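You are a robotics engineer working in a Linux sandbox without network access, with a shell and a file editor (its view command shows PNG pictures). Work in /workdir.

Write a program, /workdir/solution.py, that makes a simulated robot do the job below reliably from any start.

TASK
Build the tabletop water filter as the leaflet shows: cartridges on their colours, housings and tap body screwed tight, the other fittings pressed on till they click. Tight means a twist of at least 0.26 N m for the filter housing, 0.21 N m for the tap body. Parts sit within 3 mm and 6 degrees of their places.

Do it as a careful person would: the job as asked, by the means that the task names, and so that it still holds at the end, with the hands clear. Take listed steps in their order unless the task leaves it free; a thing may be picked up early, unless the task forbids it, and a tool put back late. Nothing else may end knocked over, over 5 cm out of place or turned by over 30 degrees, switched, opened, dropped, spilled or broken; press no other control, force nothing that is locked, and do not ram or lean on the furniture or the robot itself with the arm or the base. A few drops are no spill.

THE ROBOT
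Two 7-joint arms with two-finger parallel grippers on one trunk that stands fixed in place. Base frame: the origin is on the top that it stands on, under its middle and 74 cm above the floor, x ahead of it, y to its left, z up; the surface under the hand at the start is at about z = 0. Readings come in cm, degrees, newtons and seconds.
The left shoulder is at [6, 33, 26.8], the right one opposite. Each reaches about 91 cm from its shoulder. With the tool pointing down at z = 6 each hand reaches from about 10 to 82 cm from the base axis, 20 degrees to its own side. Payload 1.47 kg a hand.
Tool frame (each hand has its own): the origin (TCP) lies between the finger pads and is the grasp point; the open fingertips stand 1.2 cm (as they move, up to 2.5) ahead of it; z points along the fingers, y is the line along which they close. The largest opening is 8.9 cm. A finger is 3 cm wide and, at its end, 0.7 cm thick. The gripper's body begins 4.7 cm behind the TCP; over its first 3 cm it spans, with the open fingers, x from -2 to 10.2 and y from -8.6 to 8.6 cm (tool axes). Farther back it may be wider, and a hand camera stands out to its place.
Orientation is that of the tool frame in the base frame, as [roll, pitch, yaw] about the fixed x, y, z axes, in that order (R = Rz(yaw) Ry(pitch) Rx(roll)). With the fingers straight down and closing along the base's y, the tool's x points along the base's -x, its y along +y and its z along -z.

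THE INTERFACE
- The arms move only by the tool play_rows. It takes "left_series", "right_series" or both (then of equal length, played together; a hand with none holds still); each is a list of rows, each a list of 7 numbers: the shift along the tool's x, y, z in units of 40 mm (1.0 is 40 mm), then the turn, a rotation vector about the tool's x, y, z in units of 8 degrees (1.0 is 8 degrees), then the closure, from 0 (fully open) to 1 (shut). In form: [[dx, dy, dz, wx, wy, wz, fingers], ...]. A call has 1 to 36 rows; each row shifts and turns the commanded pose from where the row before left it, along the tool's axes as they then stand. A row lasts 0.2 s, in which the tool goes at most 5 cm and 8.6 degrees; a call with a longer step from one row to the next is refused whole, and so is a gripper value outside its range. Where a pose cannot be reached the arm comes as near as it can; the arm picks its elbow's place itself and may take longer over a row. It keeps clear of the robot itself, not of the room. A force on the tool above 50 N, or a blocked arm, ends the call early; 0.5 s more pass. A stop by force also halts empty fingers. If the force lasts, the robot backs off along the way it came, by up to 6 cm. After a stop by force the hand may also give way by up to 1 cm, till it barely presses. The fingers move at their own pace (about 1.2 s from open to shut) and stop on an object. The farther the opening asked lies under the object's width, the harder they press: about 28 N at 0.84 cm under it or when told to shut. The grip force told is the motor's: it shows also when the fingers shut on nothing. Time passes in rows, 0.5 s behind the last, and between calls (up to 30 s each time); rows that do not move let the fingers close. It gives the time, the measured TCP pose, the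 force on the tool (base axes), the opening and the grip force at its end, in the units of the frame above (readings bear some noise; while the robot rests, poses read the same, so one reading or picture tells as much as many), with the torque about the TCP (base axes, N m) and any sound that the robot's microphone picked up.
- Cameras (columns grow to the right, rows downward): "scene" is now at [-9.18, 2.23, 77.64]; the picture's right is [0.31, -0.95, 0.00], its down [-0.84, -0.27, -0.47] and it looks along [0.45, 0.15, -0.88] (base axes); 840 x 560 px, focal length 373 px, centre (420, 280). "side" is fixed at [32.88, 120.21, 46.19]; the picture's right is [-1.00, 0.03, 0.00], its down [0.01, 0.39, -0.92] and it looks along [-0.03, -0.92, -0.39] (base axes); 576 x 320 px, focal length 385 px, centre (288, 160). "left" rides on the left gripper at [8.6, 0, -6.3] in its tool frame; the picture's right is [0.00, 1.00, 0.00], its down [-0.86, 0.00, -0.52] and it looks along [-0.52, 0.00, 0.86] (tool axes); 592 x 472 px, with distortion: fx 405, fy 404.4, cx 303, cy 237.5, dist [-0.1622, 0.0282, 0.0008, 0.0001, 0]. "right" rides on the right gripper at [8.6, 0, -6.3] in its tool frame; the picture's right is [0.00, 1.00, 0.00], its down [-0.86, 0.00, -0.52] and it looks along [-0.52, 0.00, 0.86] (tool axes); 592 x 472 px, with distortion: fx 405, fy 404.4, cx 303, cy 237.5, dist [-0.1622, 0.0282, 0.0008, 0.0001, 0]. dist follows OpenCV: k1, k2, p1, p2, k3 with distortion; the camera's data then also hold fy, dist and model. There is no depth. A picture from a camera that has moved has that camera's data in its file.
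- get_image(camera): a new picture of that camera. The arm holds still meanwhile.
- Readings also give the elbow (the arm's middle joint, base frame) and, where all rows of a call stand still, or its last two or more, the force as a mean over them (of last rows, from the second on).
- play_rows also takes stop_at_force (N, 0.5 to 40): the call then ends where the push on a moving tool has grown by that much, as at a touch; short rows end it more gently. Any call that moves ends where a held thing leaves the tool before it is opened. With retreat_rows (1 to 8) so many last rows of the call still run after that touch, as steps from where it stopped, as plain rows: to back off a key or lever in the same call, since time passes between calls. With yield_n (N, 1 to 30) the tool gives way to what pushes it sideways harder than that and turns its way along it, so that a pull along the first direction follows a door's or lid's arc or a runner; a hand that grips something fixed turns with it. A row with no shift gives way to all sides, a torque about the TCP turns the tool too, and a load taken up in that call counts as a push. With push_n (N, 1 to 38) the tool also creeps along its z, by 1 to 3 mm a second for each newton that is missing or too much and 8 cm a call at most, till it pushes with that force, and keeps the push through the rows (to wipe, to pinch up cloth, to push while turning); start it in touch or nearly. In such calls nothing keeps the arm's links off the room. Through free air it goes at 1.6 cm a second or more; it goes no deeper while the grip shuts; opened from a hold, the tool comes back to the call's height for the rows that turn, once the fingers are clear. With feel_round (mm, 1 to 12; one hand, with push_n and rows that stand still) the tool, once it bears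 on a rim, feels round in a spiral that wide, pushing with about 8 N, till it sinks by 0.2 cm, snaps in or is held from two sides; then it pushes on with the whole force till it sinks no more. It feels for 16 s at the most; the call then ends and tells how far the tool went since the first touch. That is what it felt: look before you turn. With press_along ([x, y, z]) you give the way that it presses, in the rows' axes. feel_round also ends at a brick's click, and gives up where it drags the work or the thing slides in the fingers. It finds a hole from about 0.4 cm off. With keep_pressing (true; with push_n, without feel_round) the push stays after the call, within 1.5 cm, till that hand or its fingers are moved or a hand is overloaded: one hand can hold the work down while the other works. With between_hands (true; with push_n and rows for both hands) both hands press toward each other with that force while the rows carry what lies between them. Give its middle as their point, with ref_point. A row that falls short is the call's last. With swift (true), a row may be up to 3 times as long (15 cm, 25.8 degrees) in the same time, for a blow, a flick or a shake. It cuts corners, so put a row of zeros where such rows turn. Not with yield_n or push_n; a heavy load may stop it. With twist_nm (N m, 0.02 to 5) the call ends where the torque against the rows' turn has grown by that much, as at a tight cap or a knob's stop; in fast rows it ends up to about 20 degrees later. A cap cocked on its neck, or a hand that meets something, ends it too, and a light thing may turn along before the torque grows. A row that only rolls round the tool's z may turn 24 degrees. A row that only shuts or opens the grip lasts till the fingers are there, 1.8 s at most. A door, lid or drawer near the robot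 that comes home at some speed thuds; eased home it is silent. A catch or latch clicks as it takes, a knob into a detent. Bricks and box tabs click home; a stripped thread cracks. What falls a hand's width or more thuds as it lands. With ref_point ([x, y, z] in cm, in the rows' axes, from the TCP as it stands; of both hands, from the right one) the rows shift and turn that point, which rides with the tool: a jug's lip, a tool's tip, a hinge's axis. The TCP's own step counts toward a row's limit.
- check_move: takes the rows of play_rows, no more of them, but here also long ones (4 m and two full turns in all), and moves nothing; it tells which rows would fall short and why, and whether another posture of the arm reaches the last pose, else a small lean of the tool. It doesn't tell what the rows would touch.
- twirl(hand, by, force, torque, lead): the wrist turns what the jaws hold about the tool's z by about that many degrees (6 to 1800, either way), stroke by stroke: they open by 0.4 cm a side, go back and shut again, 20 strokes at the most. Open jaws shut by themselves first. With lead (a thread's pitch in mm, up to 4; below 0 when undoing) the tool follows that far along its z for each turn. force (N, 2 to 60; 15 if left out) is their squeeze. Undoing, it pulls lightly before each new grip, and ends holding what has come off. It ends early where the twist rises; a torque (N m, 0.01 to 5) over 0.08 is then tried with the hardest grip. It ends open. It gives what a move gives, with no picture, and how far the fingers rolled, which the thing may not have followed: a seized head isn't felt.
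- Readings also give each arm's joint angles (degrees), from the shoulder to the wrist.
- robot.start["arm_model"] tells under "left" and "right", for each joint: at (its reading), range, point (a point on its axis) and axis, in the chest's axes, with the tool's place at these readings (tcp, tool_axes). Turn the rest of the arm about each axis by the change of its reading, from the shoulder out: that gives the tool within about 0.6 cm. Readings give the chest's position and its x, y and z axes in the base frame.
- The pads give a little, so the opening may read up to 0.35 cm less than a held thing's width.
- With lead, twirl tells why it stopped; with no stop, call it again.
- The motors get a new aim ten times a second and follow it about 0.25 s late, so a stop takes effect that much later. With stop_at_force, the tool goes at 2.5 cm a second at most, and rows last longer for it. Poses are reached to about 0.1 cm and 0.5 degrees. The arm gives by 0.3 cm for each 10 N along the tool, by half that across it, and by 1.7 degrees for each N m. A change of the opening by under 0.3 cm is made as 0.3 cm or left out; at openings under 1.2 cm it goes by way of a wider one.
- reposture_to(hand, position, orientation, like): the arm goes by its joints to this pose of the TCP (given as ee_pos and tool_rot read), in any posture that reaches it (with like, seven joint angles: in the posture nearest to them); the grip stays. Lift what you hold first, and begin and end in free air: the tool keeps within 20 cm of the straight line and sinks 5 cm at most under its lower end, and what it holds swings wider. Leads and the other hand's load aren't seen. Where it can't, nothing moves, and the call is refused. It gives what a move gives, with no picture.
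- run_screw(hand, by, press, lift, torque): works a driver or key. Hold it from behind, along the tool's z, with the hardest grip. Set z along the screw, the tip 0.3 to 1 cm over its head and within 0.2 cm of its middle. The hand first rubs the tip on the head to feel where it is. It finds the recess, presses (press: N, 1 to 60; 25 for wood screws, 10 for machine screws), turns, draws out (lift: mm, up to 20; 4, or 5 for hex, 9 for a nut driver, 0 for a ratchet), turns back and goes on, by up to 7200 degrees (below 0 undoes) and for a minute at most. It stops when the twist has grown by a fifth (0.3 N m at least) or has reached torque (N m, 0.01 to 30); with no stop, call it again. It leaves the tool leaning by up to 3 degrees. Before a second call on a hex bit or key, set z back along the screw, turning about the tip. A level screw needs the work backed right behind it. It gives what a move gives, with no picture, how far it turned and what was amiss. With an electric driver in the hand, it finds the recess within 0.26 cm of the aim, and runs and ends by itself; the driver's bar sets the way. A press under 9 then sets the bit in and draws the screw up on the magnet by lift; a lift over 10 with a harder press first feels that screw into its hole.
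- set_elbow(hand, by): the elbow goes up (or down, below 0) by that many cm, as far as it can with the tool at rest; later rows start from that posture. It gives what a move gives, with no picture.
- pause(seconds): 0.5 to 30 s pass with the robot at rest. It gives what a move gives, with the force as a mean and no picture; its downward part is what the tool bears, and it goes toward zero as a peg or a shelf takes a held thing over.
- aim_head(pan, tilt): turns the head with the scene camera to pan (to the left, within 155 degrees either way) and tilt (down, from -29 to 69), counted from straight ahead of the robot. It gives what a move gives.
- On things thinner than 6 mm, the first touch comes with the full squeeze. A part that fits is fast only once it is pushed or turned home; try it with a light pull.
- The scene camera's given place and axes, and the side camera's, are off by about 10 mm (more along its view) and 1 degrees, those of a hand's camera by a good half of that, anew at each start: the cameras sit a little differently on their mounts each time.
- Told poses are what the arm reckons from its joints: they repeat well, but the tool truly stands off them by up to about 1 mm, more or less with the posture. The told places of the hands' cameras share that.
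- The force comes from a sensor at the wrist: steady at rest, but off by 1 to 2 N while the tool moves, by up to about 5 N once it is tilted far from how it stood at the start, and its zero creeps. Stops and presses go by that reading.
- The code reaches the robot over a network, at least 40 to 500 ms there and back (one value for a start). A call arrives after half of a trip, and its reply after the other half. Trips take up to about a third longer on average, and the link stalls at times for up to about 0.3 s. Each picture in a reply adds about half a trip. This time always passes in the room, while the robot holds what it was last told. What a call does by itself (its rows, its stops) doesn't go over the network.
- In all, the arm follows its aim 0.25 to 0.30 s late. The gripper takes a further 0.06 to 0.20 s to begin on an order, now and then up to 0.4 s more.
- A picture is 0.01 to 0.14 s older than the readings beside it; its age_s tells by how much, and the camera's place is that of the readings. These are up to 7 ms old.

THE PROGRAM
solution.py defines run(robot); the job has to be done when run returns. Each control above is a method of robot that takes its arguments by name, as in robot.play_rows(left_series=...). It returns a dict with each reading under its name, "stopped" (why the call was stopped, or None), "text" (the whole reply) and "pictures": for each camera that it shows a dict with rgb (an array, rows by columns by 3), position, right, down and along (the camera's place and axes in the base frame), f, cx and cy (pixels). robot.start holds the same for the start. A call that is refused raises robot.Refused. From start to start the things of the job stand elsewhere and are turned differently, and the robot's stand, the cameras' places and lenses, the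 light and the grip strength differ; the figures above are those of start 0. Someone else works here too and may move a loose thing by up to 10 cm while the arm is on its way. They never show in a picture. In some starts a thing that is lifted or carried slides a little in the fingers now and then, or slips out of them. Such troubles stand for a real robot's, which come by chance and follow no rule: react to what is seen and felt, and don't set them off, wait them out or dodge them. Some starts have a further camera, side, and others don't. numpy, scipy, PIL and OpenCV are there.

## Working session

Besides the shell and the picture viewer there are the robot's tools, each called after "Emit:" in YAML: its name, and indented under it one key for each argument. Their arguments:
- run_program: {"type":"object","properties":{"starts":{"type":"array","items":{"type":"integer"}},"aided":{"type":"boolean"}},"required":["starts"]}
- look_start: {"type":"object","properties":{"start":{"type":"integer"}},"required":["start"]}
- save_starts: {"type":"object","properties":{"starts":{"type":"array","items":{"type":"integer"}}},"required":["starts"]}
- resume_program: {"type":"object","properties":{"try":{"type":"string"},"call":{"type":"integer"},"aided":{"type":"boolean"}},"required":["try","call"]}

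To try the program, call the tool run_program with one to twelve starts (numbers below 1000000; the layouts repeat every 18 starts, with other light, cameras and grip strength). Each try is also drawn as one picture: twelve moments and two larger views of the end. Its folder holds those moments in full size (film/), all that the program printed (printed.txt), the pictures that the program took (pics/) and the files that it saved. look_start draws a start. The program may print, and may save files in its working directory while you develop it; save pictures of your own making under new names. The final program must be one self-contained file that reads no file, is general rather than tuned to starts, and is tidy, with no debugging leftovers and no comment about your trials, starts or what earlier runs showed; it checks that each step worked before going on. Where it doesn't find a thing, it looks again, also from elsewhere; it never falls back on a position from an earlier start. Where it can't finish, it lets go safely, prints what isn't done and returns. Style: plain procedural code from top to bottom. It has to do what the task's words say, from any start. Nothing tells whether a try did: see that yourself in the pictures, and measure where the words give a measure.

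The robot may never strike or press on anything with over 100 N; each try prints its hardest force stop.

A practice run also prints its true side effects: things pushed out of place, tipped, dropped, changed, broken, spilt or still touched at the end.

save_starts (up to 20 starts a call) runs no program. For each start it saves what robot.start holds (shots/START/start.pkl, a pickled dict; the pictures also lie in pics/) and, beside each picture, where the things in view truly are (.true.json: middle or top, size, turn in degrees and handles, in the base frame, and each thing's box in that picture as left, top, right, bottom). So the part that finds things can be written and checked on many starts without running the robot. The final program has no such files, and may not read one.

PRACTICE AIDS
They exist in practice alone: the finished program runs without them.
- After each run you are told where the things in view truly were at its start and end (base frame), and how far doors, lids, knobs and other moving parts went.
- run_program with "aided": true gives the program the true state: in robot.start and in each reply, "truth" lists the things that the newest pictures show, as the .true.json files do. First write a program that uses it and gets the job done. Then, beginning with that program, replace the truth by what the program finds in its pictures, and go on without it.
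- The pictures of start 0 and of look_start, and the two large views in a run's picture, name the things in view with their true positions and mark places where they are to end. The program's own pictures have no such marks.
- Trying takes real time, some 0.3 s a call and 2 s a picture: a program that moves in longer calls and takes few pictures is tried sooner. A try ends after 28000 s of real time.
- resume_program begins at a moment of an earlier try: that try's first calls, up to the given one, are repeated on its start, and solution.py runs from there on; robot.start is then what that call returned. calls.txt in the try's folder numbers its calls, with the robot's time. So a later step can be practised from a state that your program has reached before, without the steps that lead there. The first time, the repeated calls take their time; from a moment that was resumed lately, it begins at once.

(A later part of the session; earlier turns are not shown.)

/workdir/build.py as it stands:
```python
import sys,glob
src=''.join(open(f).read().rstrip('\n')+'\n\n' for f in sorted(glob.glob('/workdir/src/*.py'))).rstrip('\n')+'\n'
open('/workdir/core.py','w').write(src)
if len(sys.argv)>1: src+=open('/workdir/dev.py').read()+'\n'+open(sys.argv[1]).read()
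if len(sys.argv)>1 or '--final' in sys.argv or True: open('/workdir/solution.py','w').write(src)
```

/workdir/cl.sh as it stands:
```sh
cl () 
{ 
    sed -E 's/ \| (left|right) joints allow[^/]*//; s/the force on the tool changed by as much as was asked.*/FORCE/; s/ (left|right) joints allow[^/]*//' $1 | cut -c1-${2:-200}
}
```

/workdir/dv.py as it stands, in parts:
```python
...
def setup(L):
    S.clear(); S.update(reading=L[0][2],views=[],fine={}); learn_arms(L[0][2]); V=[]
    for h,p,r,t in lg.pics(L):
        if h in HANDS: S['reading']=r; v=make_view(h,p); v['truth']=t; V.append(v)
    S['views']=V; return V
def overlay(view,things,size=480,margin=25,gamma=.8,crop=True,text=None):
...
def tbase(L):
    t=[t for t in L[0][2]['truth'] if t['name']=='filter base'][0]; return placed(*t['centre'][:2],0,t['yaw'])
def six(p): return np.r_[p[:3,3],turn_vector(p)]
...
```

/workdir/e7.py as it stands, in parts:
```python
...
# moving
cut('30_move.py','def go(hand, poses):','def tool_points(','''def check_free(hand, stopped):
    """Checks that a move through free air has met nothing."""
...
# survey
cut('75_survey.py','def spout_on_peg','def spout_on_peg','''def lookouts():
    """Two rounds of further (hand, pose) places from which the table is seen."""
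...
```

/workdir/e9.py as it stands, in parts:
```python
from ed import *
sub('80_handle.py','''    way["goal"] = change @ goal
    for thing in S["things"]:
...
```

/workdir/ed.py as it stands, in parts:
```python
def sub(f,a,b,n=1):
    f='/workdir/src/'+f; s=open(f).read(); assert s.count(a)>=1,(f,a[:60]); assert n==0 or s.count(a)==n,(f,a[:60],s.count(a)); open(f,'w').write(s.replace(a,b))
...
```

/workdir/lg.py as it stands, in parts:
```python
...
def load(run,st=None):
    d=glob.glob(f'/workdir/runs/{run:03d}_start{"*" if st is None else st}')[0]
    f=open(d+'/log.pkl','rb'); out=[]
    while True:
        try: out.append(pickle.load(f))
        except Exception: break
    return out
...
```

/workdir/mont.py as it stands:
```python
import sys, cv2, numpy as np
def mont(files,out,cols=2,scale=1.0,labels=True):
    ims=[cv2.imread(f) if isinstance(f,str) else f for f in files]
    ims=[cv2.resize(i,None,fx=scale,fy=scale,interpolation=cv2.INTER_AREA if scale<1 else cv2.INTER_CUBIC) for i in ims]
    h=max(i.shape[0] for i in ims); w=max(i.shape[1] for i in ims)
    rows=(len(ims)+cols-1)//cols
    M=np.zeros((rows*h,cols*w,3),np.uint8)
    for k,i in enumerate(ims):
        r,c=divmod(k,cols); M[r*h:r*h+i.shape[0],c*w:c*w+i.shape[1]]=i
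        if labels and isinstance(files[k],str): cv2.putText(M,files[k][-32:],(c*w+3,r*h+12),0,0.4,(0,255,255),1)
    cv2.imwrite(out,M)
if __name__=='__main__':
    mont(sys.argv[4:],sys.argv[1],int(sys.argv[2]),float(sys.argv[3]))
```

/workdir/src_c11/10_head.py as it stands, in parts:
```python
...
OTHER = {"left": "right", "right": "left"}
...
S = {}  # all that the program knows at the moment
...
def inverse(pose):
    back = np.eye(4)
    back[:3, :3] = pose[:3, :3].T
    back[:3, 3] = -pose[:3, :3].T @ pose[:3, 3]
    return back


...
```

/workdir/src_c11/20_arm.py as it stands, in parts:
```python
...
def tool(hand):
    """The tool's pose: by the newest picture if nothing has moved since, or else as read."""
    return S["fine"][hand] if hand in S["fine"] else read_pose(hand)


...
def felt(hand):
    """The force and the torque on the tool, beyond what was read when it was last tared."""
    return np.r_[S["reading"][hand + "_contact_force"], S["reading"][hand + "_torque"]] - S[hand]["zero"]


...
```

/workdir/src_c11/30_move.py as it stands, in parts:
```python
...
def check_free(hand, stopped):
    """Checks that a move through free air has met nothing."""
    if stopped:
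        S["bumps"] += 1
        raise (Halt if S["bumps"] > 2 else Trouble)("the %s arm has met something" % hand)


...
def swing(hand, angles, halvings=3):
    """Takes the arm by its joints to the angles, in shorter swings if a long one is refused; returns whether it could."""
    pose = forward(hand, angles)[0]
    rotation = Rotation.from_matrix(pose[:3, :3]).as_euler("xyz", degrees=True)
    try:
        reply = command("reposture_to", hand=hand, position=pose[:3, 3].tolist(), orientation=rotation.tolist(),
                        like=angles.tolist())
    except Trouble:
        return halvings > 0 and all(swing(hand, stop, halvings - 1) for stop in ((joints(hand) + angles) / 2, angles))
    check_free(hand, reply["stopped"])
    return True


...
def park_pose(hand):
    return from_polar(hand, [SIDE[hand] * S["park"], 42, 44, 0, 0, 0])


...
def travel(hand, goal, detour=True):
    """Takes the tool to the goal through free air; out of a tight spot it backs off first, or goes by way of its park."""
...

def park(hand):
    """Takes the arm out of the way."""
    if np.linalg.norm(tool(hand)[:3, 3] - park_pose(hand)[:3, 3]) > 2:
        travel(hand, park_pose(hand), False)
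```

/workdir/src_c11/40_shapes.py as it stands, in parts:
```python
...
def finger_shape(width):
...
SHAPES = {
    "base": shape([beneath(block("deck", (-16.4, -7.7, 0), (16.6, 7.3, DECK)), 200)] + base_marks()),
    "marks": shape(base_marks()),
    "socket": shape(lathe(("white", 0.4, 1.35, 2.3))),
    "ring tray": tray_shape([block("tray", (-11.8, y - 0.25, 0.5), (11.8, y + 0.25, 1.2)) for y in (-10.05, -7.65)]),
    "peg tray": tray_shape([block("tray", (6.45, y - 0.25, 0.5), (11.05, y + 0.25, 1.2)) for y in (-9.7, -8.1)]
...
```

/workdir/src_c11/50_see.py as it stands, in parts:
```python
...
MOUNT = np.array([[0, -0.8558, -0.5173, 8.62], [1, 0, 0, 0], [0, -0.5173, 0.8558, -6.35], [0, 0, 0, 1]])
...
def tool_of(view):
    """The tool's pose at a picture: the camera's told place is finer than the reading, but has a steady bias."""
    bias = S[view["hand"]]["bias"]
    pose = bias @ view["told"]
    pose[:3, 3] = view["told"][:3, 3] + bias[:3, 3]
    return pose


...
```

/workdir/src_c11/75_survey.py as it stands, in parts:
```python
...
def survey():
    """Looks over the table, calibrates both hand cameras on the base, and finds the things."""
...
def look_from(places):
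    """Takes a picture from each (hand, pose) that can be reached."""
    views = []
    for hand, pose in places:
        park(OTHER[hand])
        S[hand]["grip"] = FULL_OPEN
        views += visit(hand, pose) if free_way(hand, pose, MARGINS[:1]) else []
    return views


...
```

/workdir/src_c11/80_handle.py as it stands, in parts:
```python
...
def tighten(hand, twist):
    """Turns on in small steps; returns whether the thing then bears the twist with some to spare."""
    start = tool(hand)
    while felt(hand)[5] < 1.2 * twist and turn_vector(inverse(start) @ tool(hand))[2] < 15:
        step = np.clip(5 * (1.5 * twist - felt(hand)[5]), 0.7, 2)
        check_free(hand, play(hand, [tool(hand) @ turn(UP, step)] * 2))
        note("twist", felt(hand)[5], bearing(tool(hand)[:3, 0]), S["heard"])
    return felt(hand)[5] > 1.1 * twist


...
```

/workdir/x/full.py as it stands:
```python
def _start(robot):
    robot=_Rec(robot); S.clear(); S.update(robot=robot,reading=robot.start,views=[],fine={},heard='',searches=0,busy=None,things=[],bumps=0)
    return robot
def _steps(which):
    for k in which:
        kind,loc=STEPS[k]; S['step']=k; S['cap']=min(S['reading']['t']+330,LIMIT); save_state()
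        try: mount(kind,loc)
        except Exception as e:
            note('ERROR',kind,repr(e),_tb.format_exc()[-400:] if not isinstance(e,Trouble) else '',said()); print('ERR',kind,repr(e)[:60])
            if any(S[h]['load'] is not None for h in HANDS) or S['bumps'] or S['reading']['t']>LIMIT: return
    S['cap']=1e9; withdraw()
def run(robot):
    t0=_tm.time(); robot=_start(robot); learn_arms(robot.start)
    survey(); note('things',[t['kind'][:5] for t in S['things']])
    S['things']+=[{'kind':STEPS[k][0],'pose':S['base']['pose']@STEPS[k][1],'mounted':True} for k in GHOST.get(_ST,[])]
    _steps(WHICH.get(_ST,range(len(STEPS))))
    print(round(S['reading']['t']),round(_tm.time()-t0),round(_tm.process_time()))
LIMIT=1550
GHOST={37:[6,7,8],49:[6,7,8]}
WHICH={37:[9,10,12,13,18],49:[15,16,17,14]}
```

```bash
cd /workdir; cat > e10.py <<'E'
from ed import *
sub('30_move.py','''    """Checks that a move through free air has met nothing."""
    if stopped:
''','''    """Checks that a move through free air has met nothing; the robot also stops by itself short of its own body."""
    if stopped and "near" not in stopped:
''')
sub('30_move.py','''    check_free(hand, reply["stopped"])
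    return True
''','''    check_free(hand, reply["stopped"])
    return not reply["stopped"]
''')
sub('30_move.py','''def park(hand):
    """Takes the arm out of the way."""
    if np.linalg.norm(tool(hand)[:3, 3] - park_pose(hand)[:3, 3]) > 2:
        travel(hand, park_pose(hand), False)''','''def is_parked(hand):
    return np.linalg.norm(tool(hand)[:3, 3] - park_pose(hand)[:3, 3]) < 2


def park(hand):
    """Takes the arm out of the way."""
    if not is_parked(hand):
        travel(hand, park_pose(hand), False)


def make_room(hand):
    """Parks the other arm; a hand that is close to that arm's shoulder is taken away first."""
    if not is_parked(OTHER[hand]) and np.linalg.norm((tool(hand)[:3, 3] - S[OTHER[hand]]["points"][1])[:2]) < 35:
        with suppress(Trouble):
            park(hand)
    park(OTHER[hand])''')
sub('75_survey.py','park(OTHER[hand])','make_room(hand)')
sub('80_handle.py','''    park(OTHER[hand])
    S["busy"]''','''    make_room(hand)
    S["busy"]''')
sub('80_handle.py','''    park(OTHER[hand])
    travel''','''    make_room(hand)
    travel''')
sub('80_handle.py','while felt(hand)[5] < 1.2 * twist','while felt(hand)[5] < 1.4 * twist')
sub('80_handle.py','np.clip(5 * (1.5 * twist - felt(hand)[5]), 0.7, 2)','np.clip(5 * (1.7 * twist - felt(hand)[5]), 0.8, 2)')
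E
python3 e10.py; sed -i 's/^GHOST=.*/GHOST={}/; s/^WHICH=.*/WHICH={}/; s/^LIMIT=.*/LIMIT=1700/' x/full.py; python3 build.py x/full.py; cat t22.py | head -30; timeout 500 python3 t22.py 13 2>&1 | tail -5
```

```text
# whole job on the kinematic stand-in
from t10 import *
import fake
class F(fake.Fake):
    def play_rows(s,**kw):
        r=super().play_rows(**kw); r['stopped']=None; r['heard']=''; r['text']=''
        for h in HANDS:
            if h+'_series' in kw:
                if kw[h+'_series'][-1][6]>.999: r[h+'_opening']=W[0]
                if 'stop_at_force' in kw: s.t+=.3
                if 'twist_nm' in kw:
                    s.tw+=sum(x[5] for x in kw[h+'_series'])*8
                    if s.tw>1050: s.tw=0; r['stopped']='twist'
                elif len(kw[h+'_series'])==2 and -kw[h+'_series'][0][2]*4<-.4 and 'stop_at_force' not in kw and W[1]: r['heard']='snap'
        return r
    def reposture_to(s,hand,position,orientation,like):
        s.r=dict(s.r); s.calls+=1; s.t+=1+np.abs(np.array(like)-s.r[hand+'_joint angles']).max()/50; s.sw+=1
        s.r[hand+'_ee_pos']=position; s.r[hand+'_tool_rot']=orientation; s.r[hand+'_joint angles']=like; s.r['stopped']=None; s.r['t']=s.t; return s.r
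W=[0,0]
import faulthandler; faulthandler.dump_traceback_later(500,exit=True)
t0=core.take
def take2(thing,way): W[:]=way['width'],thing['kind'] in PRESSED; return t0(thing,way)
core.tighten=lambda *a:True; core.screw=lambda *a:None; core.take=take2; core.look=lambda h:None; core.best_variant=lambda k,p,*a:(.8,p); core.settle=lambda k,p,*a:(p,.8,0); core.find_in_hand=lambda *a:False; core.find_base=lambda *a:None; core.tare=lambda h:None; core.felt=lambda h:np.zeros(6); core.in_place=lambda *a:True; core.said=lambda:''
core.note=lambda *a,**k: a[0] in('TROUBLE','LOST','MOVED','bear') and print('  ',*a)
for st in map(int,sys.argv[1:]):
    world(st); L=lg.load(8 if st>11 else 6,st); R=F(core,L[0][2]); R.tw=R.sw=0; R.r['stopped']=None; S.update(robot=R,reading=R.r,fine={},bumps=0,heard=''); S['room']=map_room(S['things'])
    for h in HANDS: park(h)
    o=''
    for kind,loc in STEPS:
        t=R.t; mount(kind,loc); o+=' %s%.0f'%(kind[:3],R.t-t)
13  rin22 rin19 rin20 yel20 bla20 gre17 hou58 hou33 hou54 tap17 dri22 min40 dri18 tap16 flo37 ora87 red81 gau36 spo20 total 647 calls 294 swings 78
```

Emit:
run_program:
  starts: [33,35,29,67]
  aided: true

```text
start 33: the program ran to its end; ended at 1702 s after 745 calls; force stops 0; side effects: none; picture: runs/016_start33/film.png
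truly, at the start (base frame, cm): filter base middle [29.0, -3.5, 3.1], turned -90.0 degrees; sealing ring middle [21.4, 38.6, 1.4], turned -90.0 degrees; yellow cartridge middle [2.8, 9.1, 4.6], turned 38.0 degrees; sealing ring middle [21.4, 30.0, 1.4], turned -90.0 degrees; black cartridge middle [17.5, 5.4, 4.6], turned 114.0 degrees; sealing ring middle [21.4, 21.4, 1.4], turned -90.0 degrees; green cartridge middle [30.2, 23.8, 5.1], turned 66.0 degrees; tap washer middle [21.2, -45.8, 1.5], turned -90.0 degrees; drip well middle [4.6, -47.9, 0.9], turned -137.0 degrees; drip grid middle [29.5, -36.5, 1.8], turned -90.0 degrees; filter housing middle [49.1, 34.0, 2.8], turned 89.0 degrees; filter housing middle [38.6, 30.0, 5.6], turned -90.0 degrees; filter housing middle [38.6, 21.4, 5.6], turned -90.0 degrees; red elbow middle [23.7, -26.4, 1.3], turned -145.0 degrees; orange elbow middle [10.1, -16.8, 0.8], turned -176.0 degrees; pressure gauge middle [33.4, -28.4, 2.2], turned 0.0 degrees
truly, at the end (base frame, cm): filter base middle [29.0, -3.5, 3.1], turned -90.0 degrees; sealing ring middle [32.5, 8.4, 3.9], turned -131.0 degrees; yellow cartridge middle [32.6, 8.5, 8.3], turned -53.0 degrees; sealing ring middle [32.6, -0.1, 3.9], turned -136.0 degrees; black cartridge middle [32.6, 0.0, 8.3], turned 135.0 degrees; sealing ring middle [32.5, -8.6, 3.9], turned -17.0 degrees; green cartridge middle [32.5, -8.5, 8.3], turned 19.0 degrees; tap washer middle [21.2, -45.8, 1.5], turned -90.0 degrees; drip well middle [4.6, -47.9, 0.9], turned -137.0 degrees; drip grid middle [25.1, -15.6, 5.0], turned -91.0 degrees; filter housing middle [32.5, -8.5, 9.2], turned 64.0 degrees; filter housing middle [32.5, 0.0, 9.2], turned -153.0 degrees; filter housing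 middle [32.6, 8.5, 9.2], turned -100.0 degrees; red elbow middle [24.6, 10.5, 5.4], turned -90.0 degrees; orange elbow middle [24.6, 6.0, 5.4], turned -89.0 degrees; pressure gauge middle [33.4, -28.4, 2.2], turned 0.0 degrees
ERR tap washer TimeoutError('cap')
ERR drip well Trouble('no drip well was found')
ERR tap body Trouble('no tap body was found')
ERR gauge TimeoutError('cap')
1702 2802 277

start 35: the program ran to its end; ended at 1490 s after 747 calls; force stops 0; side effects: none; picture: runs/016_start35/film.png
truly, at the start (base frame, cm): filter base middle [27.5, -3.5, 3.1], turned -89.0 degrees; sealing ring middle [21.4, 38.6, 1.4], turned -90.0 degrees; yellow cartridge middle [12.4, 5.8, 4.6], turned -71.0 degrees; sealing ring middle [21.4, 30.0, 1.4], turned -90.0 degrees; black cartridge middle [17.1, 48.4, 4.6], turned -75.0 degrees; sealing ring middle [21.4, 21.4, 1.4], turned -90.0 degrees; green cartridge middle [30.0, 30.0, 5.1], turned -90.0 degrees; tap washer middle [21.2, -45.8, 1.5], turned -90.0 degrees; drip well middle [29.5, -45.8, 1.4], turned -90.0 degrees; drip grid middle [29.5, -36.5, 1.8], turned -90.0 degrees; filter housing middle [45.3, 9.3, 2.8], turned -143.0 degrees; filter housing middle [38.6, 30.0, 5.6], turned -90.0 degrees; filter housing middle [37.1, 21.8, 3.3], turned 133.0 degrees; red elbow middle [4.4, -47.6, 0.8], turned -133.0 degrees; orange elbow middle [5.5, -8.3, 0.8], turned 13.0 degrees; pressure gauge middle [26.5, -27.1, 2.2], turned 176.0 degrees
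truly, at the end (base frame, cm): filter base middle [27.4, -3.4, 3.1], turned -89.0 degrees; sealing ring middle [31.1, -8.4, 3.9], turned -53.0 degrees; yellow cartridge middle [30.7, 8.6, 8.3], turned -42.0 degrees; sealing ring middle [30.8, 0.2, 3.9], turned -116.0 degrees; black cartridge middle [30.8, 0.1, 8.3], turned 29.0 degrees; sealing ring middle [30.7, 8.6, 3.9], turned -66.0 degrees; green cartridge middle [31.1, -8.3, 8.3], turned -135.0 degrees; tap washer middle [23.5, -9.0, 4.0], turned 103.0 degrees; drip well middle [23.8, -15.7, 4.6], turned 91.0 degrees; drip grid middle [23.8, -15.6, 5.4], turned -89.0 degrees; filter housing middle [30.8, 0.1, 9.2], turned 38.0 degrees; filter housing middle [30.7, 8.6, 9.2], turned -142.0 degrees; filter housing middle [31.0, -8.4, 9.2], turned 97.0 degrees; red elbow middle [22.6, 10.5, 5.4], turned -89.0 degrees; orange elbow middle [22.7, 6.0, 5.4], turned -89.0 degrees; pressure gauge middle [23.3, 1.0, 5.4], turned 66.0 degrees
1490 2781 81

start 29: the program ran to its end; ended at 1234 s after 581 calls; force stops 0; side effects: none; picture: runs/016_start29/film.png
truly, at the start (base frame, cm): filter base middle [34.0, -8.5, 3.1], turned -90.0 degrees; sealing ring middle [28.0, 31.2, 1.4], turned -87.0 degrees; yellow cartridge middle [6.7, 22.4, 4.6], turned 136.0 degrees; sealing ring middle [28.5, 22.6, 1.4], turned -87.0 degrees; black cartridge middle [58.2, 35.2, 4.6], turned 149.0 degrees; sealing ring middle [28.9, 14.0, 1.4], turned -87.0 degrees; green cartridge middle [37.9, 18.8, 5.1], turned 70.0 degrees; tap washer middle [27.8, -53.6, 1.5], turned -92.0 degrees; drip well middle [36.1, -54.0, 1.4], turned -92.0 degrees; drip grid middle [36.5, -44.7, 1.8], turned -92.0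 degrees; filter housing middle [29.4, 43.0, 2.8], turned 160.0 degrees; filter housing middle [45.7, 23.5, 5.6], turned -87.0 degrees; filter housing middle [46.1, 14.9, 5.6], turned -87.0 degrees; red elbow middle [26.3, -28.7, 0.8], turned -54.0 degrees; orange elbow middle [47.4, -22.1, 0.8], turned -36.0 degrees; pressure gauge middle [18.5, -32.4, 1.7], turned 86.0 degrees
truly, at the end (base frame, cm): filter base middle [34.0, -8.5, 3.1], turned -90.0 degrees; sealing ring middle [37.5, 3.4, 3.9], turned 157.0 degrees; yellow cartridge middle [37.5, 3.5, 8.3], turned -179.0 degrees; sealing ring middle [37.5, -13.5, 3.9], turned -48.0 degrees; black cartridge middle [37.6, -5.0, 8.3], turned 97.0 degrees; sealing ring middle [37.5, -5.0, 3.9], turned -97.0 degrees; green cartridge middle [37.5, -13.5, 8.3], turned 28.0 degrees; tap washer middle [30.0, -14.0, 4.0], turned 97.0 degrees; drip well middle [30.2, -20.6, 4.6], turned -90.0 degrees; drip grid middle [30.1, -20.7, 5.4], turned -90.0 degrees; filter housing middle [37.5, -13.5, 9.2], turned 9.0 degrees; filter housing middle [37.5, 3.5, 9.2], turned -67.0 degrees; filter housing middle [37.5, -5.0, 9.2], turned -123.0 degrees; red elbow middle [29.5, 5.5, 5.4], turned -90.0 degrees; orange elbow middle [29.5, 1.0, 5.4], turned -90.0 degrees; pressure gauge middle [30.0, -4.0, 5.4], turned -15.0 degrees
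1234 2326 80

start 67: the program ran to its end; ended at 1392 s after 585 calls; force stops 0; side effects: none; picture: runs/016_start67/film.png
truly, at the start (base frame, cm): filter base middle [31.7, 23.9, 3.1], turned -32.0 degrees; sealing ring middle [26.4, 63.6, 1.4], turned -90.0 degrees; yellow cartridge middle [37.1, 45.8, 5.1], turned 86.0 degrees; sealing ring middle [26.4, 55.0, 1.4], turned -90.0 degrees; black cartridge middle [57.7, 47.7, 4.6], turned 4.0 degrees; sealing ring middle [26.4, 46.4, 1.4], turned -90.0 degrees; green cartridge middle [34.0, 56.1, 5.1], turned 103.0 degrees; tap washer middle [25.8, -25.1, 1.5], turned -91.0 degrees; drip well middle [34.1, -25.2, 1.4], turned -91.0 degrees; drip grid middle [34.2, -15.9, 1.8], turned -91.0 degrees; filter housing middle [12.5, 64.8, 2.8], turned -108.0 degrees; filter housing middle [43.6, 55.0, 5.6], turned -90.0 degrees; filter housing middle [43.6, 46.4, 5.6], turned -90.0 degrees; red elbow middle [46.2, 0.8, 0.8], turned 75.0 degrees; orange elbow middle [20.7, -14.4, 0.8], turned -27.0 degrees; pressure gauge middle [38.1, 2.8, 1.7], turned -38.0 degrees
truly, at the end (base frame, cm): filter base middle [31.7, 23.8, 3.1], turned -31.0 degrees; sealing ring middle [30.4, 28.6, 3.9], turned 126.0 degrees; yellow cartridge middle [23.2, 33.0, 8.3], turned -87.0 degrees; sealing ring middle [23.2, 33.0, 3.9], turned 104.0 degrees; black cartridge middle [30.5, 28.7, 8.3], turned -24.0 degrees; sealing ring middle [37.7, 24.3, 3.9], turned 131.0 degrees; green cartridge middle [37.7, 24.3, 8.3], turned 51.0 degrees; tap washer middle [34.3, 17.6, 4.0], turned -103.0 degrees; drip well middle [40.1, 14.3, 4.6], turned 148.0 degrees; drip grid middle [40.1, 14.3, 5.4], turned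 -31.0 degrees; filter housing middle [37.7, 24.3, 9.2], turned 78.0 degrees; filter housing middle [30.5, 28.6, 9.2], turned -146.0 degrees; filter housing middle [23.2, 33.0, 9.2], turned 140.0 degrees; red elbow middle [17.3, 27.2, 5.4], turned -32.0 degrees; orange elbow middle [21.2, 24.9, 5.4], turned -31.0 degrees; pressure gauge middle [25.7, 22.7, 5.4], turned -10.0 degrees
ERR spout Trouble('no hand finds a way to move the spout')
1392 2625 200
```

```bash
cd /workdir; . ./cl.sh; for s in 33 35 29 67; do echo == $s; cl runs/016_start$s/notes.txt 190 | grep -E '^[0-9]' | grep -E "TROUBLE|LOST|MOVED|ERROR|no way|fell short|finds|things|wipe|bear" | head -50; done
```

```text
== 33
44 86 things [base ring  peg t housi housi housi green yello ring ring ring flow  drip  black tap w drip  spout]
77 174 LOST the ring is not where it was
77 174 finds mineral cartridge []
77 174 finds ring []
77 174 finds red elbow []
77 174 finds orange elbow []
77 174 finds gauge []
77 174 finds tap body []
83 186 finds mineral cartridge []
83 186 finds ring [[0.68 [22.9 21.0 0.83] 1.00]]
83 186 finds red elbow [[0.35 [33.4 -2.74 1.99] 1.00]]
83 186 finds orange elbow [[0.22 [23.3 4.88 1.91] 1.00]]
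83 186 finds gauge [[0.28 [35.0 10.9 1.62] 1.00] [0.36 [18.7 -5.55 1.97] 0.48]]
83 186 finds tap body [[0.50 [2.99 8.49 3.41] 1.00]]
88 211 LOST it has slipped out of the fingers/ stopped in row 4 (right hand): the held thing left the tool; the commanded pose is now the measured one
90 214 finds mineral cartridge []
90 214 finds ring [[0.77 [24.2 19.9 1.19] 0.99]]
90 214 finds red elbow []
90 214 finds orange elbow [[0.40 [10.9 -15.3 1.04] 0.05]]
90 214 finds gauge [[0.30 [28.3 2.49 5.72] 1.00] [0.44 [38.5 4.99 2.26] -0.07]]
107 250 bear ring right 0.12 0
108 251 wipe [-0.60 -0.50 2.20 0 0.02 0]
141 313 LOST the green cartridge is not where it was
145 321 finds green cartridge [[0.66 [32.8 23.6 5.13] 1.00]]
145 321 finds mineral cartridge []
145 321 finds red elbow [[0.46 [23.5 -26.8 1.06] 0.01]]
145 321 finds orange elbow [[0.38 [11.5 -15.4 1.36] -0.01]]
145 321 finds gauge [[0.41 [12.7 -8.94 2.05] 1.00] [0.36 [35.0 -4.16 1.89] 0.60]]
159 354 LOST the housing is not where it was
163 363 finds housing [[0.62 [41.2 21.0 5.77] 1.00] [0.51 [41.2 21.0 5.22] -1.00]]
163 363 finds mineral cartridge [[0.48 [17.8 -20.8 1.73] 0.04]]
163 363 finds red elbow [[0.23 [15.1 -19.3 2.09] 1.00]]
163 363 finds orange elbow [[0.43 [10.8 -16.0 1.08] 0.01]]
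163 363 finds gauge [[0.64 [33.4 -28.6 2.03] 1.00] [0.42 [33.4 -28.7 1.95] 0.54]]
165 374 LOST the housing is not where it was
169 382 finds housing [[0.58 [41.4 29.5 5.76] 1.00] [0.49 [41.4 29.6 5.21] -1.00]]
169 382 finds red elbow []
169 382 finds orange elbow [[0.12 [19.5 -8.17 1.30] 0.03]]
250 586 LOST it has slipped out of the fingers/ stopped in row 5 (left hand): the held thing left the tool; the commanded pose is now the measured one
254 593 finds housing [[0.61 [45.6 9.84 5.23] 1.00] [0.47 [45.6 9.87 4.71] -1.00]]
254 593 finds red elbow [[0.02 [14.5 -20.2 2.00] 1.00]]
254 593 finds orange elbow [[0.42 [11.1 -16.2 1.09] -0.01]]
287 685 LOST the tap washer is not where it was
291 693 finds red elbow [[0.46 [23.5 -25.9 0.94] -0.05]]
291 693 finds orange elbow []
291 693 finds tap washer [[0.42 [21.2 -45.9 0.66] 1.00]]
297 712 finds red elbow [[0.39 [23.4 -25.9 0.49] 0.15]]
297 712 finds orange elbow [[0.44 [11.1 -17.3 1.06] -0.03]]
297 712 finds tap washer [[0.37 [28.7 -38.3 0.56] 1.00]]
317 758 finds red elbow [[0.42 [23.7 -26.2 0.61] 0.05]]
== 35
44 83 things [base ring  peg t housi housi housi green yello miner ring ring ring red e orang flow  gauge drip  black tap w tap b drip  spout]
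110 213 LOST it has slipped out of the fingers/ heard: thud / stopped in row 7 (left hand): the held thing left the tool; the commanded pose is now the measured one
114 223 finds black cartridge [[0.69 [14.6 51.7 1.69] -0.02]]
116 228 MOVED the black cartridge lies differently
120 236 MOVED the black cartridge lies differently
124 243 MOVED the black cartridge lies differently
128 251 MOVED the black cartridge lies differently
132 259 MOVED the black cartridge lies differently
284 588 TROUBLE the spot for the housing is not free/ stopped in row 7 (left hand): FORCE
312 637 LOST it has slipped out of the fingers heard: thud / stopped (left hand): the held thing left the tool; the commanded pose is now the measured one
316 643 finds housing [[0.57 [54.3 36.4 2.83] -0.02]]
420 872 LOST the mineral cartridge is not where it was
424 880 finds mineral cartridge [[0.69 [32.9 27.5 4.74] 1.00] [0.44 [32.9 27.5 4.17] -1.00]]
== 29
44 84 things [base ring  peg t housi housi housi green yello miner ring ring ring red e orang flow  gauge drip  black tap w tap b drip  spout]
69 158 bear ring left -0.14 0
70 159 wipe [-2.80 3.50 9.10 0.05 -0.01 0.02]
119 256 TROUBLE the fingers met something beside the housing/ stopped in row 8 (left hand): FORCE
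153 339 LOST the housing is not where it was
157 346 finds housing [[0.53 [44.2 17.1 5.76] 1.00] [0.49 [44.2 17.1 5.24] -1.00]]
== 67
42 89 things [base ring  peg t housi housi housi green yello miner ring ring ring red e orang flow  gauge drip  black tap w tap b drip  spout]
550 1264 TROUBLE the spout does not sit right
558 1280 LOST the spout is not where it was
562 1288 finds spout [[0 [43.1 -23.7 5.98] 1.00] [0.56 [48.1 1.24 1.07] -0.06]]
583 1357 finds spout [[0.14 [43.2 -24.2 5.98] 1.00] [0.58 [48.1 1.35 1.34] -0.13]]
583 1357 ERROR spout Trouble('no hand finds a way to move the spout')  
```

View /workdir/runs/016_start33/film.png

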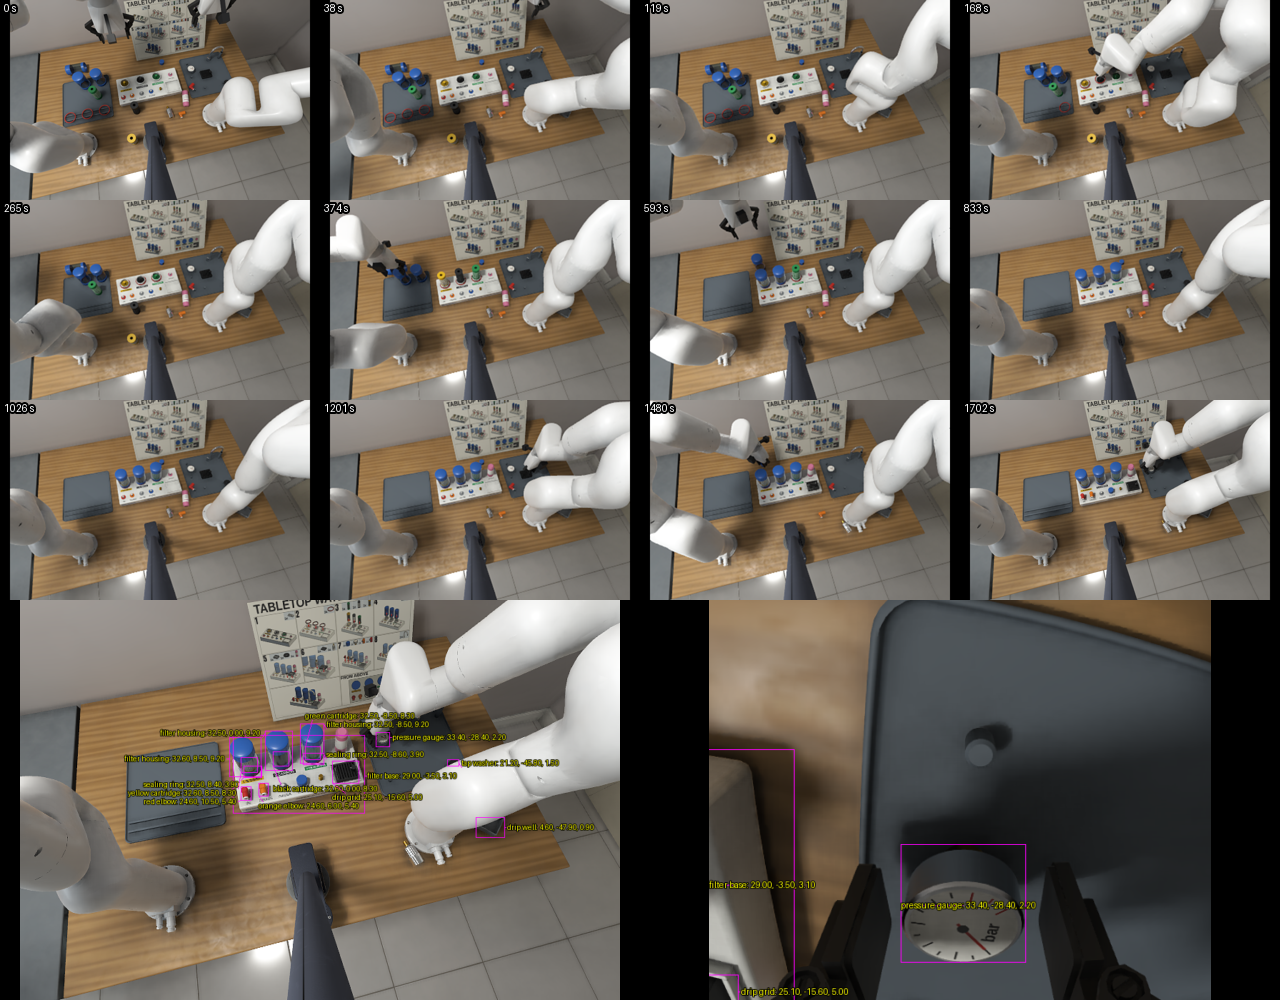

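```bash
cd /workdir; . ./cl.sh; cl runs/016_start33/notes.txt 150 | grep -E '^[0-9]' | grep -E "calib|see |held|base|after|touch" | head -50; cat dv.py; cat t58.py
```

```text
27 49 calibrated right 0.30 0.35
39 75 calibrated left 0.70 0.35
44 86 things [base ring  peg t housi housi housi green yello ring ring ring flow  drip  black tap w drip  spout]
50 129 see ring 0.64 [-0.20 0.03 -0.01 0.06 -0.03 0.55]
57 142 held ring 0.11 [-0.19 0 -0.01 0.15 -0.86 -0.58] | 0.73 [-0.26 -0.16 -0.22 1.93 1.58 -1.53]
57 142 base base 0.56 162 [-0.18 -0.05 0 0 0 0.38]
58 145 touch ring 0.02 [0.04 -0.05] [-0.30 0.30 0 -0.03 -0.05 -0.03] 
61 147 base base 0.67 118 [-0.04 0.09 -0.10 0.01 0 -0.03]
61 147 after ring 0.61 [0 -0.09 -0.07 -0.33 0.19 -2.21] true [0.07 -0.19 -0.10 0 -130.0]
65 154 see ring 0.64 [0.73 -0.40 -0.02 0.17 0.01 2.49]
69 163 held ring 0.65 [-0.33 -0.23 -0.06 -2.73 -3.14 -4.42] | 0.68 [-0.33 -0.24 -0.20 -4.53 -2.83 -3.22]
69 163 base base 0.50 187 [-0.03 -0.06 0.08 0.03 0.01 0.22]
71 165 held ring 0.70 [0.08 -0.08 0 -0.37 -0.47 -2.01] | 0.71 [0.15 -0.08 -0.03 -0.14 -0.31 -2.96]
71 165 base base 0.52 184 [0.04 0.01 0.04 0.02 0.01 -0.14]
72 168 touch ring -0.01 [-0.01 -0.07] [-0.50 -0.10 -0.10 0.01 -0.07 -0.01] 
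75 170 base base 0.54 167 [-0.05 0.09 -0.06 0.02 0.01 -0.10]
75 170 after ring 0.54 [0.16 -0.07 -0.03 0.75 0.81 -0.71] true [0.13 -0.34 -0.10 0 -136.0]
77 174 see ring 0.08 [0.62 -0.25 0 -0.02 0 4.90]
85 205 see ring 0.61 [-0.19 0.05 0.68 0.18 -0.11 -0.82]
88 211 LOST it has slipped out of the fingers/ stopped in row 4 (right hand): the held thing left the tool; the commanded pose is now the measured one
92 224 see ring 0.64 [-0.30 -0.22 0.04 -0.26 0.23 1.58]
98 234 held ring 0.69 [0.18 0.10 -0.09 -3.16 -5.27 1.55] | 0.71 [0.26 0.06 -0.31 -1.78 -4.20 1.20]
98 234 base base 0.58 189 [-0.12 -0.04 0.11 0.02 -0.02 0.10]
100 236 held ring 0.74 [0.05 0.02 -0.03 0.39 -0.08 0.82] | 0.73 [0.17 0.03 -0.07 0.01 0.43 3.03]
100 236 base base 0.54 192 [0.03 0.01 -0.02 0.01 -0.02 0]
101 238 touch ring 0.07 [0.03 -0.02] [-0.50 0.20 0.20 -0.03 -0.07 -0.02] 
104 241 base base 0.59 200 [0.06 0.02 0.03 0.02 -0.02 -0.10]
104 241 after ring 0.64 [-0.04 -0.03 0.59 -0.91 1.83 0.06] true [-0.01 -0.21 -0.20 14.0 -16.0]
111 253 base base 0.53 223 [-0.04 -0.14 -0.15 -0.03 0 -0.36]
111 253 after ring 0.64 [-0.08 0.01 0.06 -0.41 -0.04 -2.16] true [-0.09 -0.09 -0.10 0 -17.0]
119 271 see yellow cartridge 0.68 [-0.01 -0.61 0 0.11 -0.18 0.41]
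125 282 held yellow cartridge 0.58 [0 -0.01 0 -0.16 0.38 0.29] | 0.58 [0 -0.01 -0.01 -0.21 0.45 0.60]
125 282 base base 0.76 191 [0.06 -0.08 0.16 0 -0.01 -0.07]
126 288 touch yellow cartridge -0.01 [0.07 -0.03] [0 0 1.30 0.03 0.01 0] 
129 290 base base 0.76 178 [0.02 0.02 0.01 0 0 -0.07]
129 290 after yellow cartridge 0.66 [-0.14 -0.13 -0.06 -0.69 0.30 -1.55] true [-0.04 0 -0.10 0 -53.0]
131 293 see black cartridge 0.71 [-0.03 0.04 0.01 -0.31 -0.05 -0.69]
135 301 held black cartridge 0.67 [-0.10 -0.01 -0.02 0.09 0 0.18] | 0.66 [-0.10 -0.01 -0.02 0.11 0.01 0.41]
135 301 base base 0.74 133 [0.03 0.01 0 -0.01 0 0.03]
136 306 touch black cartridge -0.02 [-0.01 0.01] [0.30 0 0.80 0.03 0.09 0.01] 
139 310 base base 0.70 156 [0.01 -0.03 -0.04 -0.01 0 0.01]
139 310 after black cartridge 0.70 [-0.01 0.15 -0.07 0.31 0.27 -0.47] true [-0.06 0.01 -0.10 0 135.0]
141 313 see green cartridge 0.14 [-0.57 0.67 0 0.08 0.06 1.18]
147 332 see green cartridge 0.66 [-0.09 0.01 0 -0.12 -0.03 -0.83]
151 341 held green cartridge 0.27 [0.09 -0.02 0.01 -0.11 -0.20 -0.07] | 0.65 [-0.02 -0.01 1.90 0.13 -0.46 0.45]
151 341 base base 0.69 94 [-0.05 0.01 -0.07 -0.01 -0.01 0.07]
153 343 held green cartridge 0.63 [0 0 0 -0.01 0.02 -0.01] | 0.63 [0 0 0 -0.06 0.01 0.42]
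153 343 base base 0.70 94 [0 0 -0.01 0 0 0.03]
154 348 touch green cartridge 0.09 [0.12 0.02] [-0.30 0.10 0.90 0.01 -0.01 0] 
157 351 base base 0.67 130 [0.04 -0.01 -0.02 0 0 -0.01]
# dev helpers on top of core
from core import *
import core,lg,pickle,time
from mont import mont
np.set_printoptions(precision=2,suppress=True,linewidth=170)
def setup(L):
    S.clear(); S.update(reading=L[0][2],views=[],fine={}); learn_arms(L[0][2]); V=[]
    for h,p,r,t in lg.pics(L):
        if h in HANDS: S['reading']=r; v=make_view(h,p); v['truth']=t; V.append(v)
    S['views']=V; return V
def overlay(view,things,size=480,margin=25,gamma=.8,crop=True,text=None):
    Q=[project(view,before(view,p),outline(view,f,before(view,p),500)[0]) for f,p in things]; Q=np.vstack(Q+[np.zeros((0,2))])
    if crop and len(Q): lo=np.maximum(Q.min(0)-margin,0).astype(int); hi=np.minimum(Q.max(0)+margin,(WIDTH,HEIGHT)).astype(int)
    else: lo,hi=np.array([0,0]),np.array([WIDTH,HEIGHT])
    zoom=size/max(hi-lo)
    im=cv2.resize((255*(view['image'][lo[1]:hi[1],lo[0]:hi[0],::-1]/255.)**gamma).astype(np.uint8),None,fx=zoom,fy=zoom,interpolation=cv2.INTER_CUBIC)
    for q in Q: cv2.circle(im,tuple(np.round(((q-lo+.5)*zoom-.5)*8).astype(int)),5,(0,255,0),-1,cv2.LINE_AA,3)
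    im=cv2.rotate(im,cv2.ROTATE_180)
    if text: cv2.putText(im,text,(3,14),0,.5,(0,255,255),1,cv2.LINE_AA)
    return im
def tbase(L):
    t=[t for t in L[0][2]['truth'] if t['name']=='filter base'][0]; return placed(*t['centre'][:2],0,t['yaw'])
def six(p): return np.r_[p[:3,3],turn_vector(p)]
def setup6(st):
    L=lg.load(6,st); V=setup(L); b,c=pickle.load(open('/workdir/c6.pkl','rb'))[st]
    for h in HANDS: S[h].update(c[h])
    S['things']=[{'kind':'base','pose':b}]; return L,V,b
def mapimg(H,scale=12):
    im=cv2.applyColorMap(np.clip(np.sqrt(np.maximum(H,0)/scale)*255,0,255).astype(np.uint8),cv2.COLORMAP_TURBO)
    return np.ascontiguousarray(im[160:560,200:860][::-1,::-1])
import glob
def state(run,st,k=0):
    """restores S from the k-th saved state; returns the log and all views"""
    L=lg.load(run,st); V=setup(L); S.update(pickle.load(open(sorted(glob.glob('/workdir/runs/%03d_start%d/state*.pkl'%(run,st)))[k],'rb')))
    n=[i for i,r in enumerate(L) if r[0]=='get_image' and r[1]['camera'] in HANDS]
    for v,i in zip(V,n): v['n']=i
    return L,V
# the whole survey on recorded views
from dv import *
import sys
core.note=lambda *a,**k:a[0]=='calibrated' and print(a)
for a in sys.argv[1:]:
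    run,st=map(int,a.split('/')); L=lg.load(run,st); V=setup(L)[:16]; S['views']=[]; it=iter(V); S.update(things=[],fine={})
    def visit(hand,pose):
        v=next(it); assert v['hand']==hand; S['views'].append(v); return [v]
    core.visit=visit; core.park=lambda h:None; survey()
    print(st,len(S['things']),[k for k,c in COUNTS.items() if sum(t['kind']==k for t in S['things'])<c],[six(S[h]['mount']@inverse(MOUNT)) for h in HANDS])
```

```bash
cd /workdir; python3 build.py >/dev/null; cat > t62.py <<'E'
from dv import *
import sys
L=lg.load(16,33); V=setup(L)[:16]; S['views']=[]; it=iter(V); S.update(things=[],fine={})
core.note=lambda *a,**k:a[0]=='calibrated' and print(a)
def visit(hand,pose):
    v=next(it); assert v['hand']==hand; S['views'].append(v); return [v]
core.visit=visit; core.park=lambda h:None
c0=core.calibrate; ims=[]
def cal(hand,views,base):
    print(hand,'base0',six(base),'true',six(tbase(L)))
    b,q=c0(hand,views,base); print('base',six(b),'mount',six(S[hand]['mount']@inverse(MOUNT)),'white',S[hand]['white'])
    if hand=='right':
        for v in views[-4:]: ims.append(overlay(v,[(SHAPES['base'],b),(finger_shape(v['opening']),tool_of(v))],600,crop=False))
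    return b,q
core.calibrate=cal; survey()
cv2.imwrite('v/a.jpg',np.vstack([np.hstack(ims[:2]),np.hstack(ims[2:])]))
E
python3 t62.py
```

```text
right base0 [ 29.14  -3.07  -1.39  -0.04  -0.2  -89.6 ] true [ 29.   -3.5   0.    0.    0.  -90. ]
base [ 29.23  -3.07  -1.09  -0.02  -0.18 -89.93] mount [ 0.35  0.11 -0.21  0.52  2.04  1.17] white [1.03 1.   0.96]
('calibrated', 'right', np.float64(0.3048576014908327), np.float64(0.3539011448612294))
left base0 [ 29.23  -3.07  -1.09  -0.02  -0.18 -89.93] true [ 29.   -3.5   0.    0.    0.  -90. ]
base [ 29.25  -3.41  -0.08   0.01  -0.14 -89.99] mount [ 0.84  0.2  -1.12 -0.11 -0.04  0.48] white [1.01 1.   0.96]
('calibrated', 'left', np.float64(0.7006419766858074), np.float64(0.3539011448612294))
```

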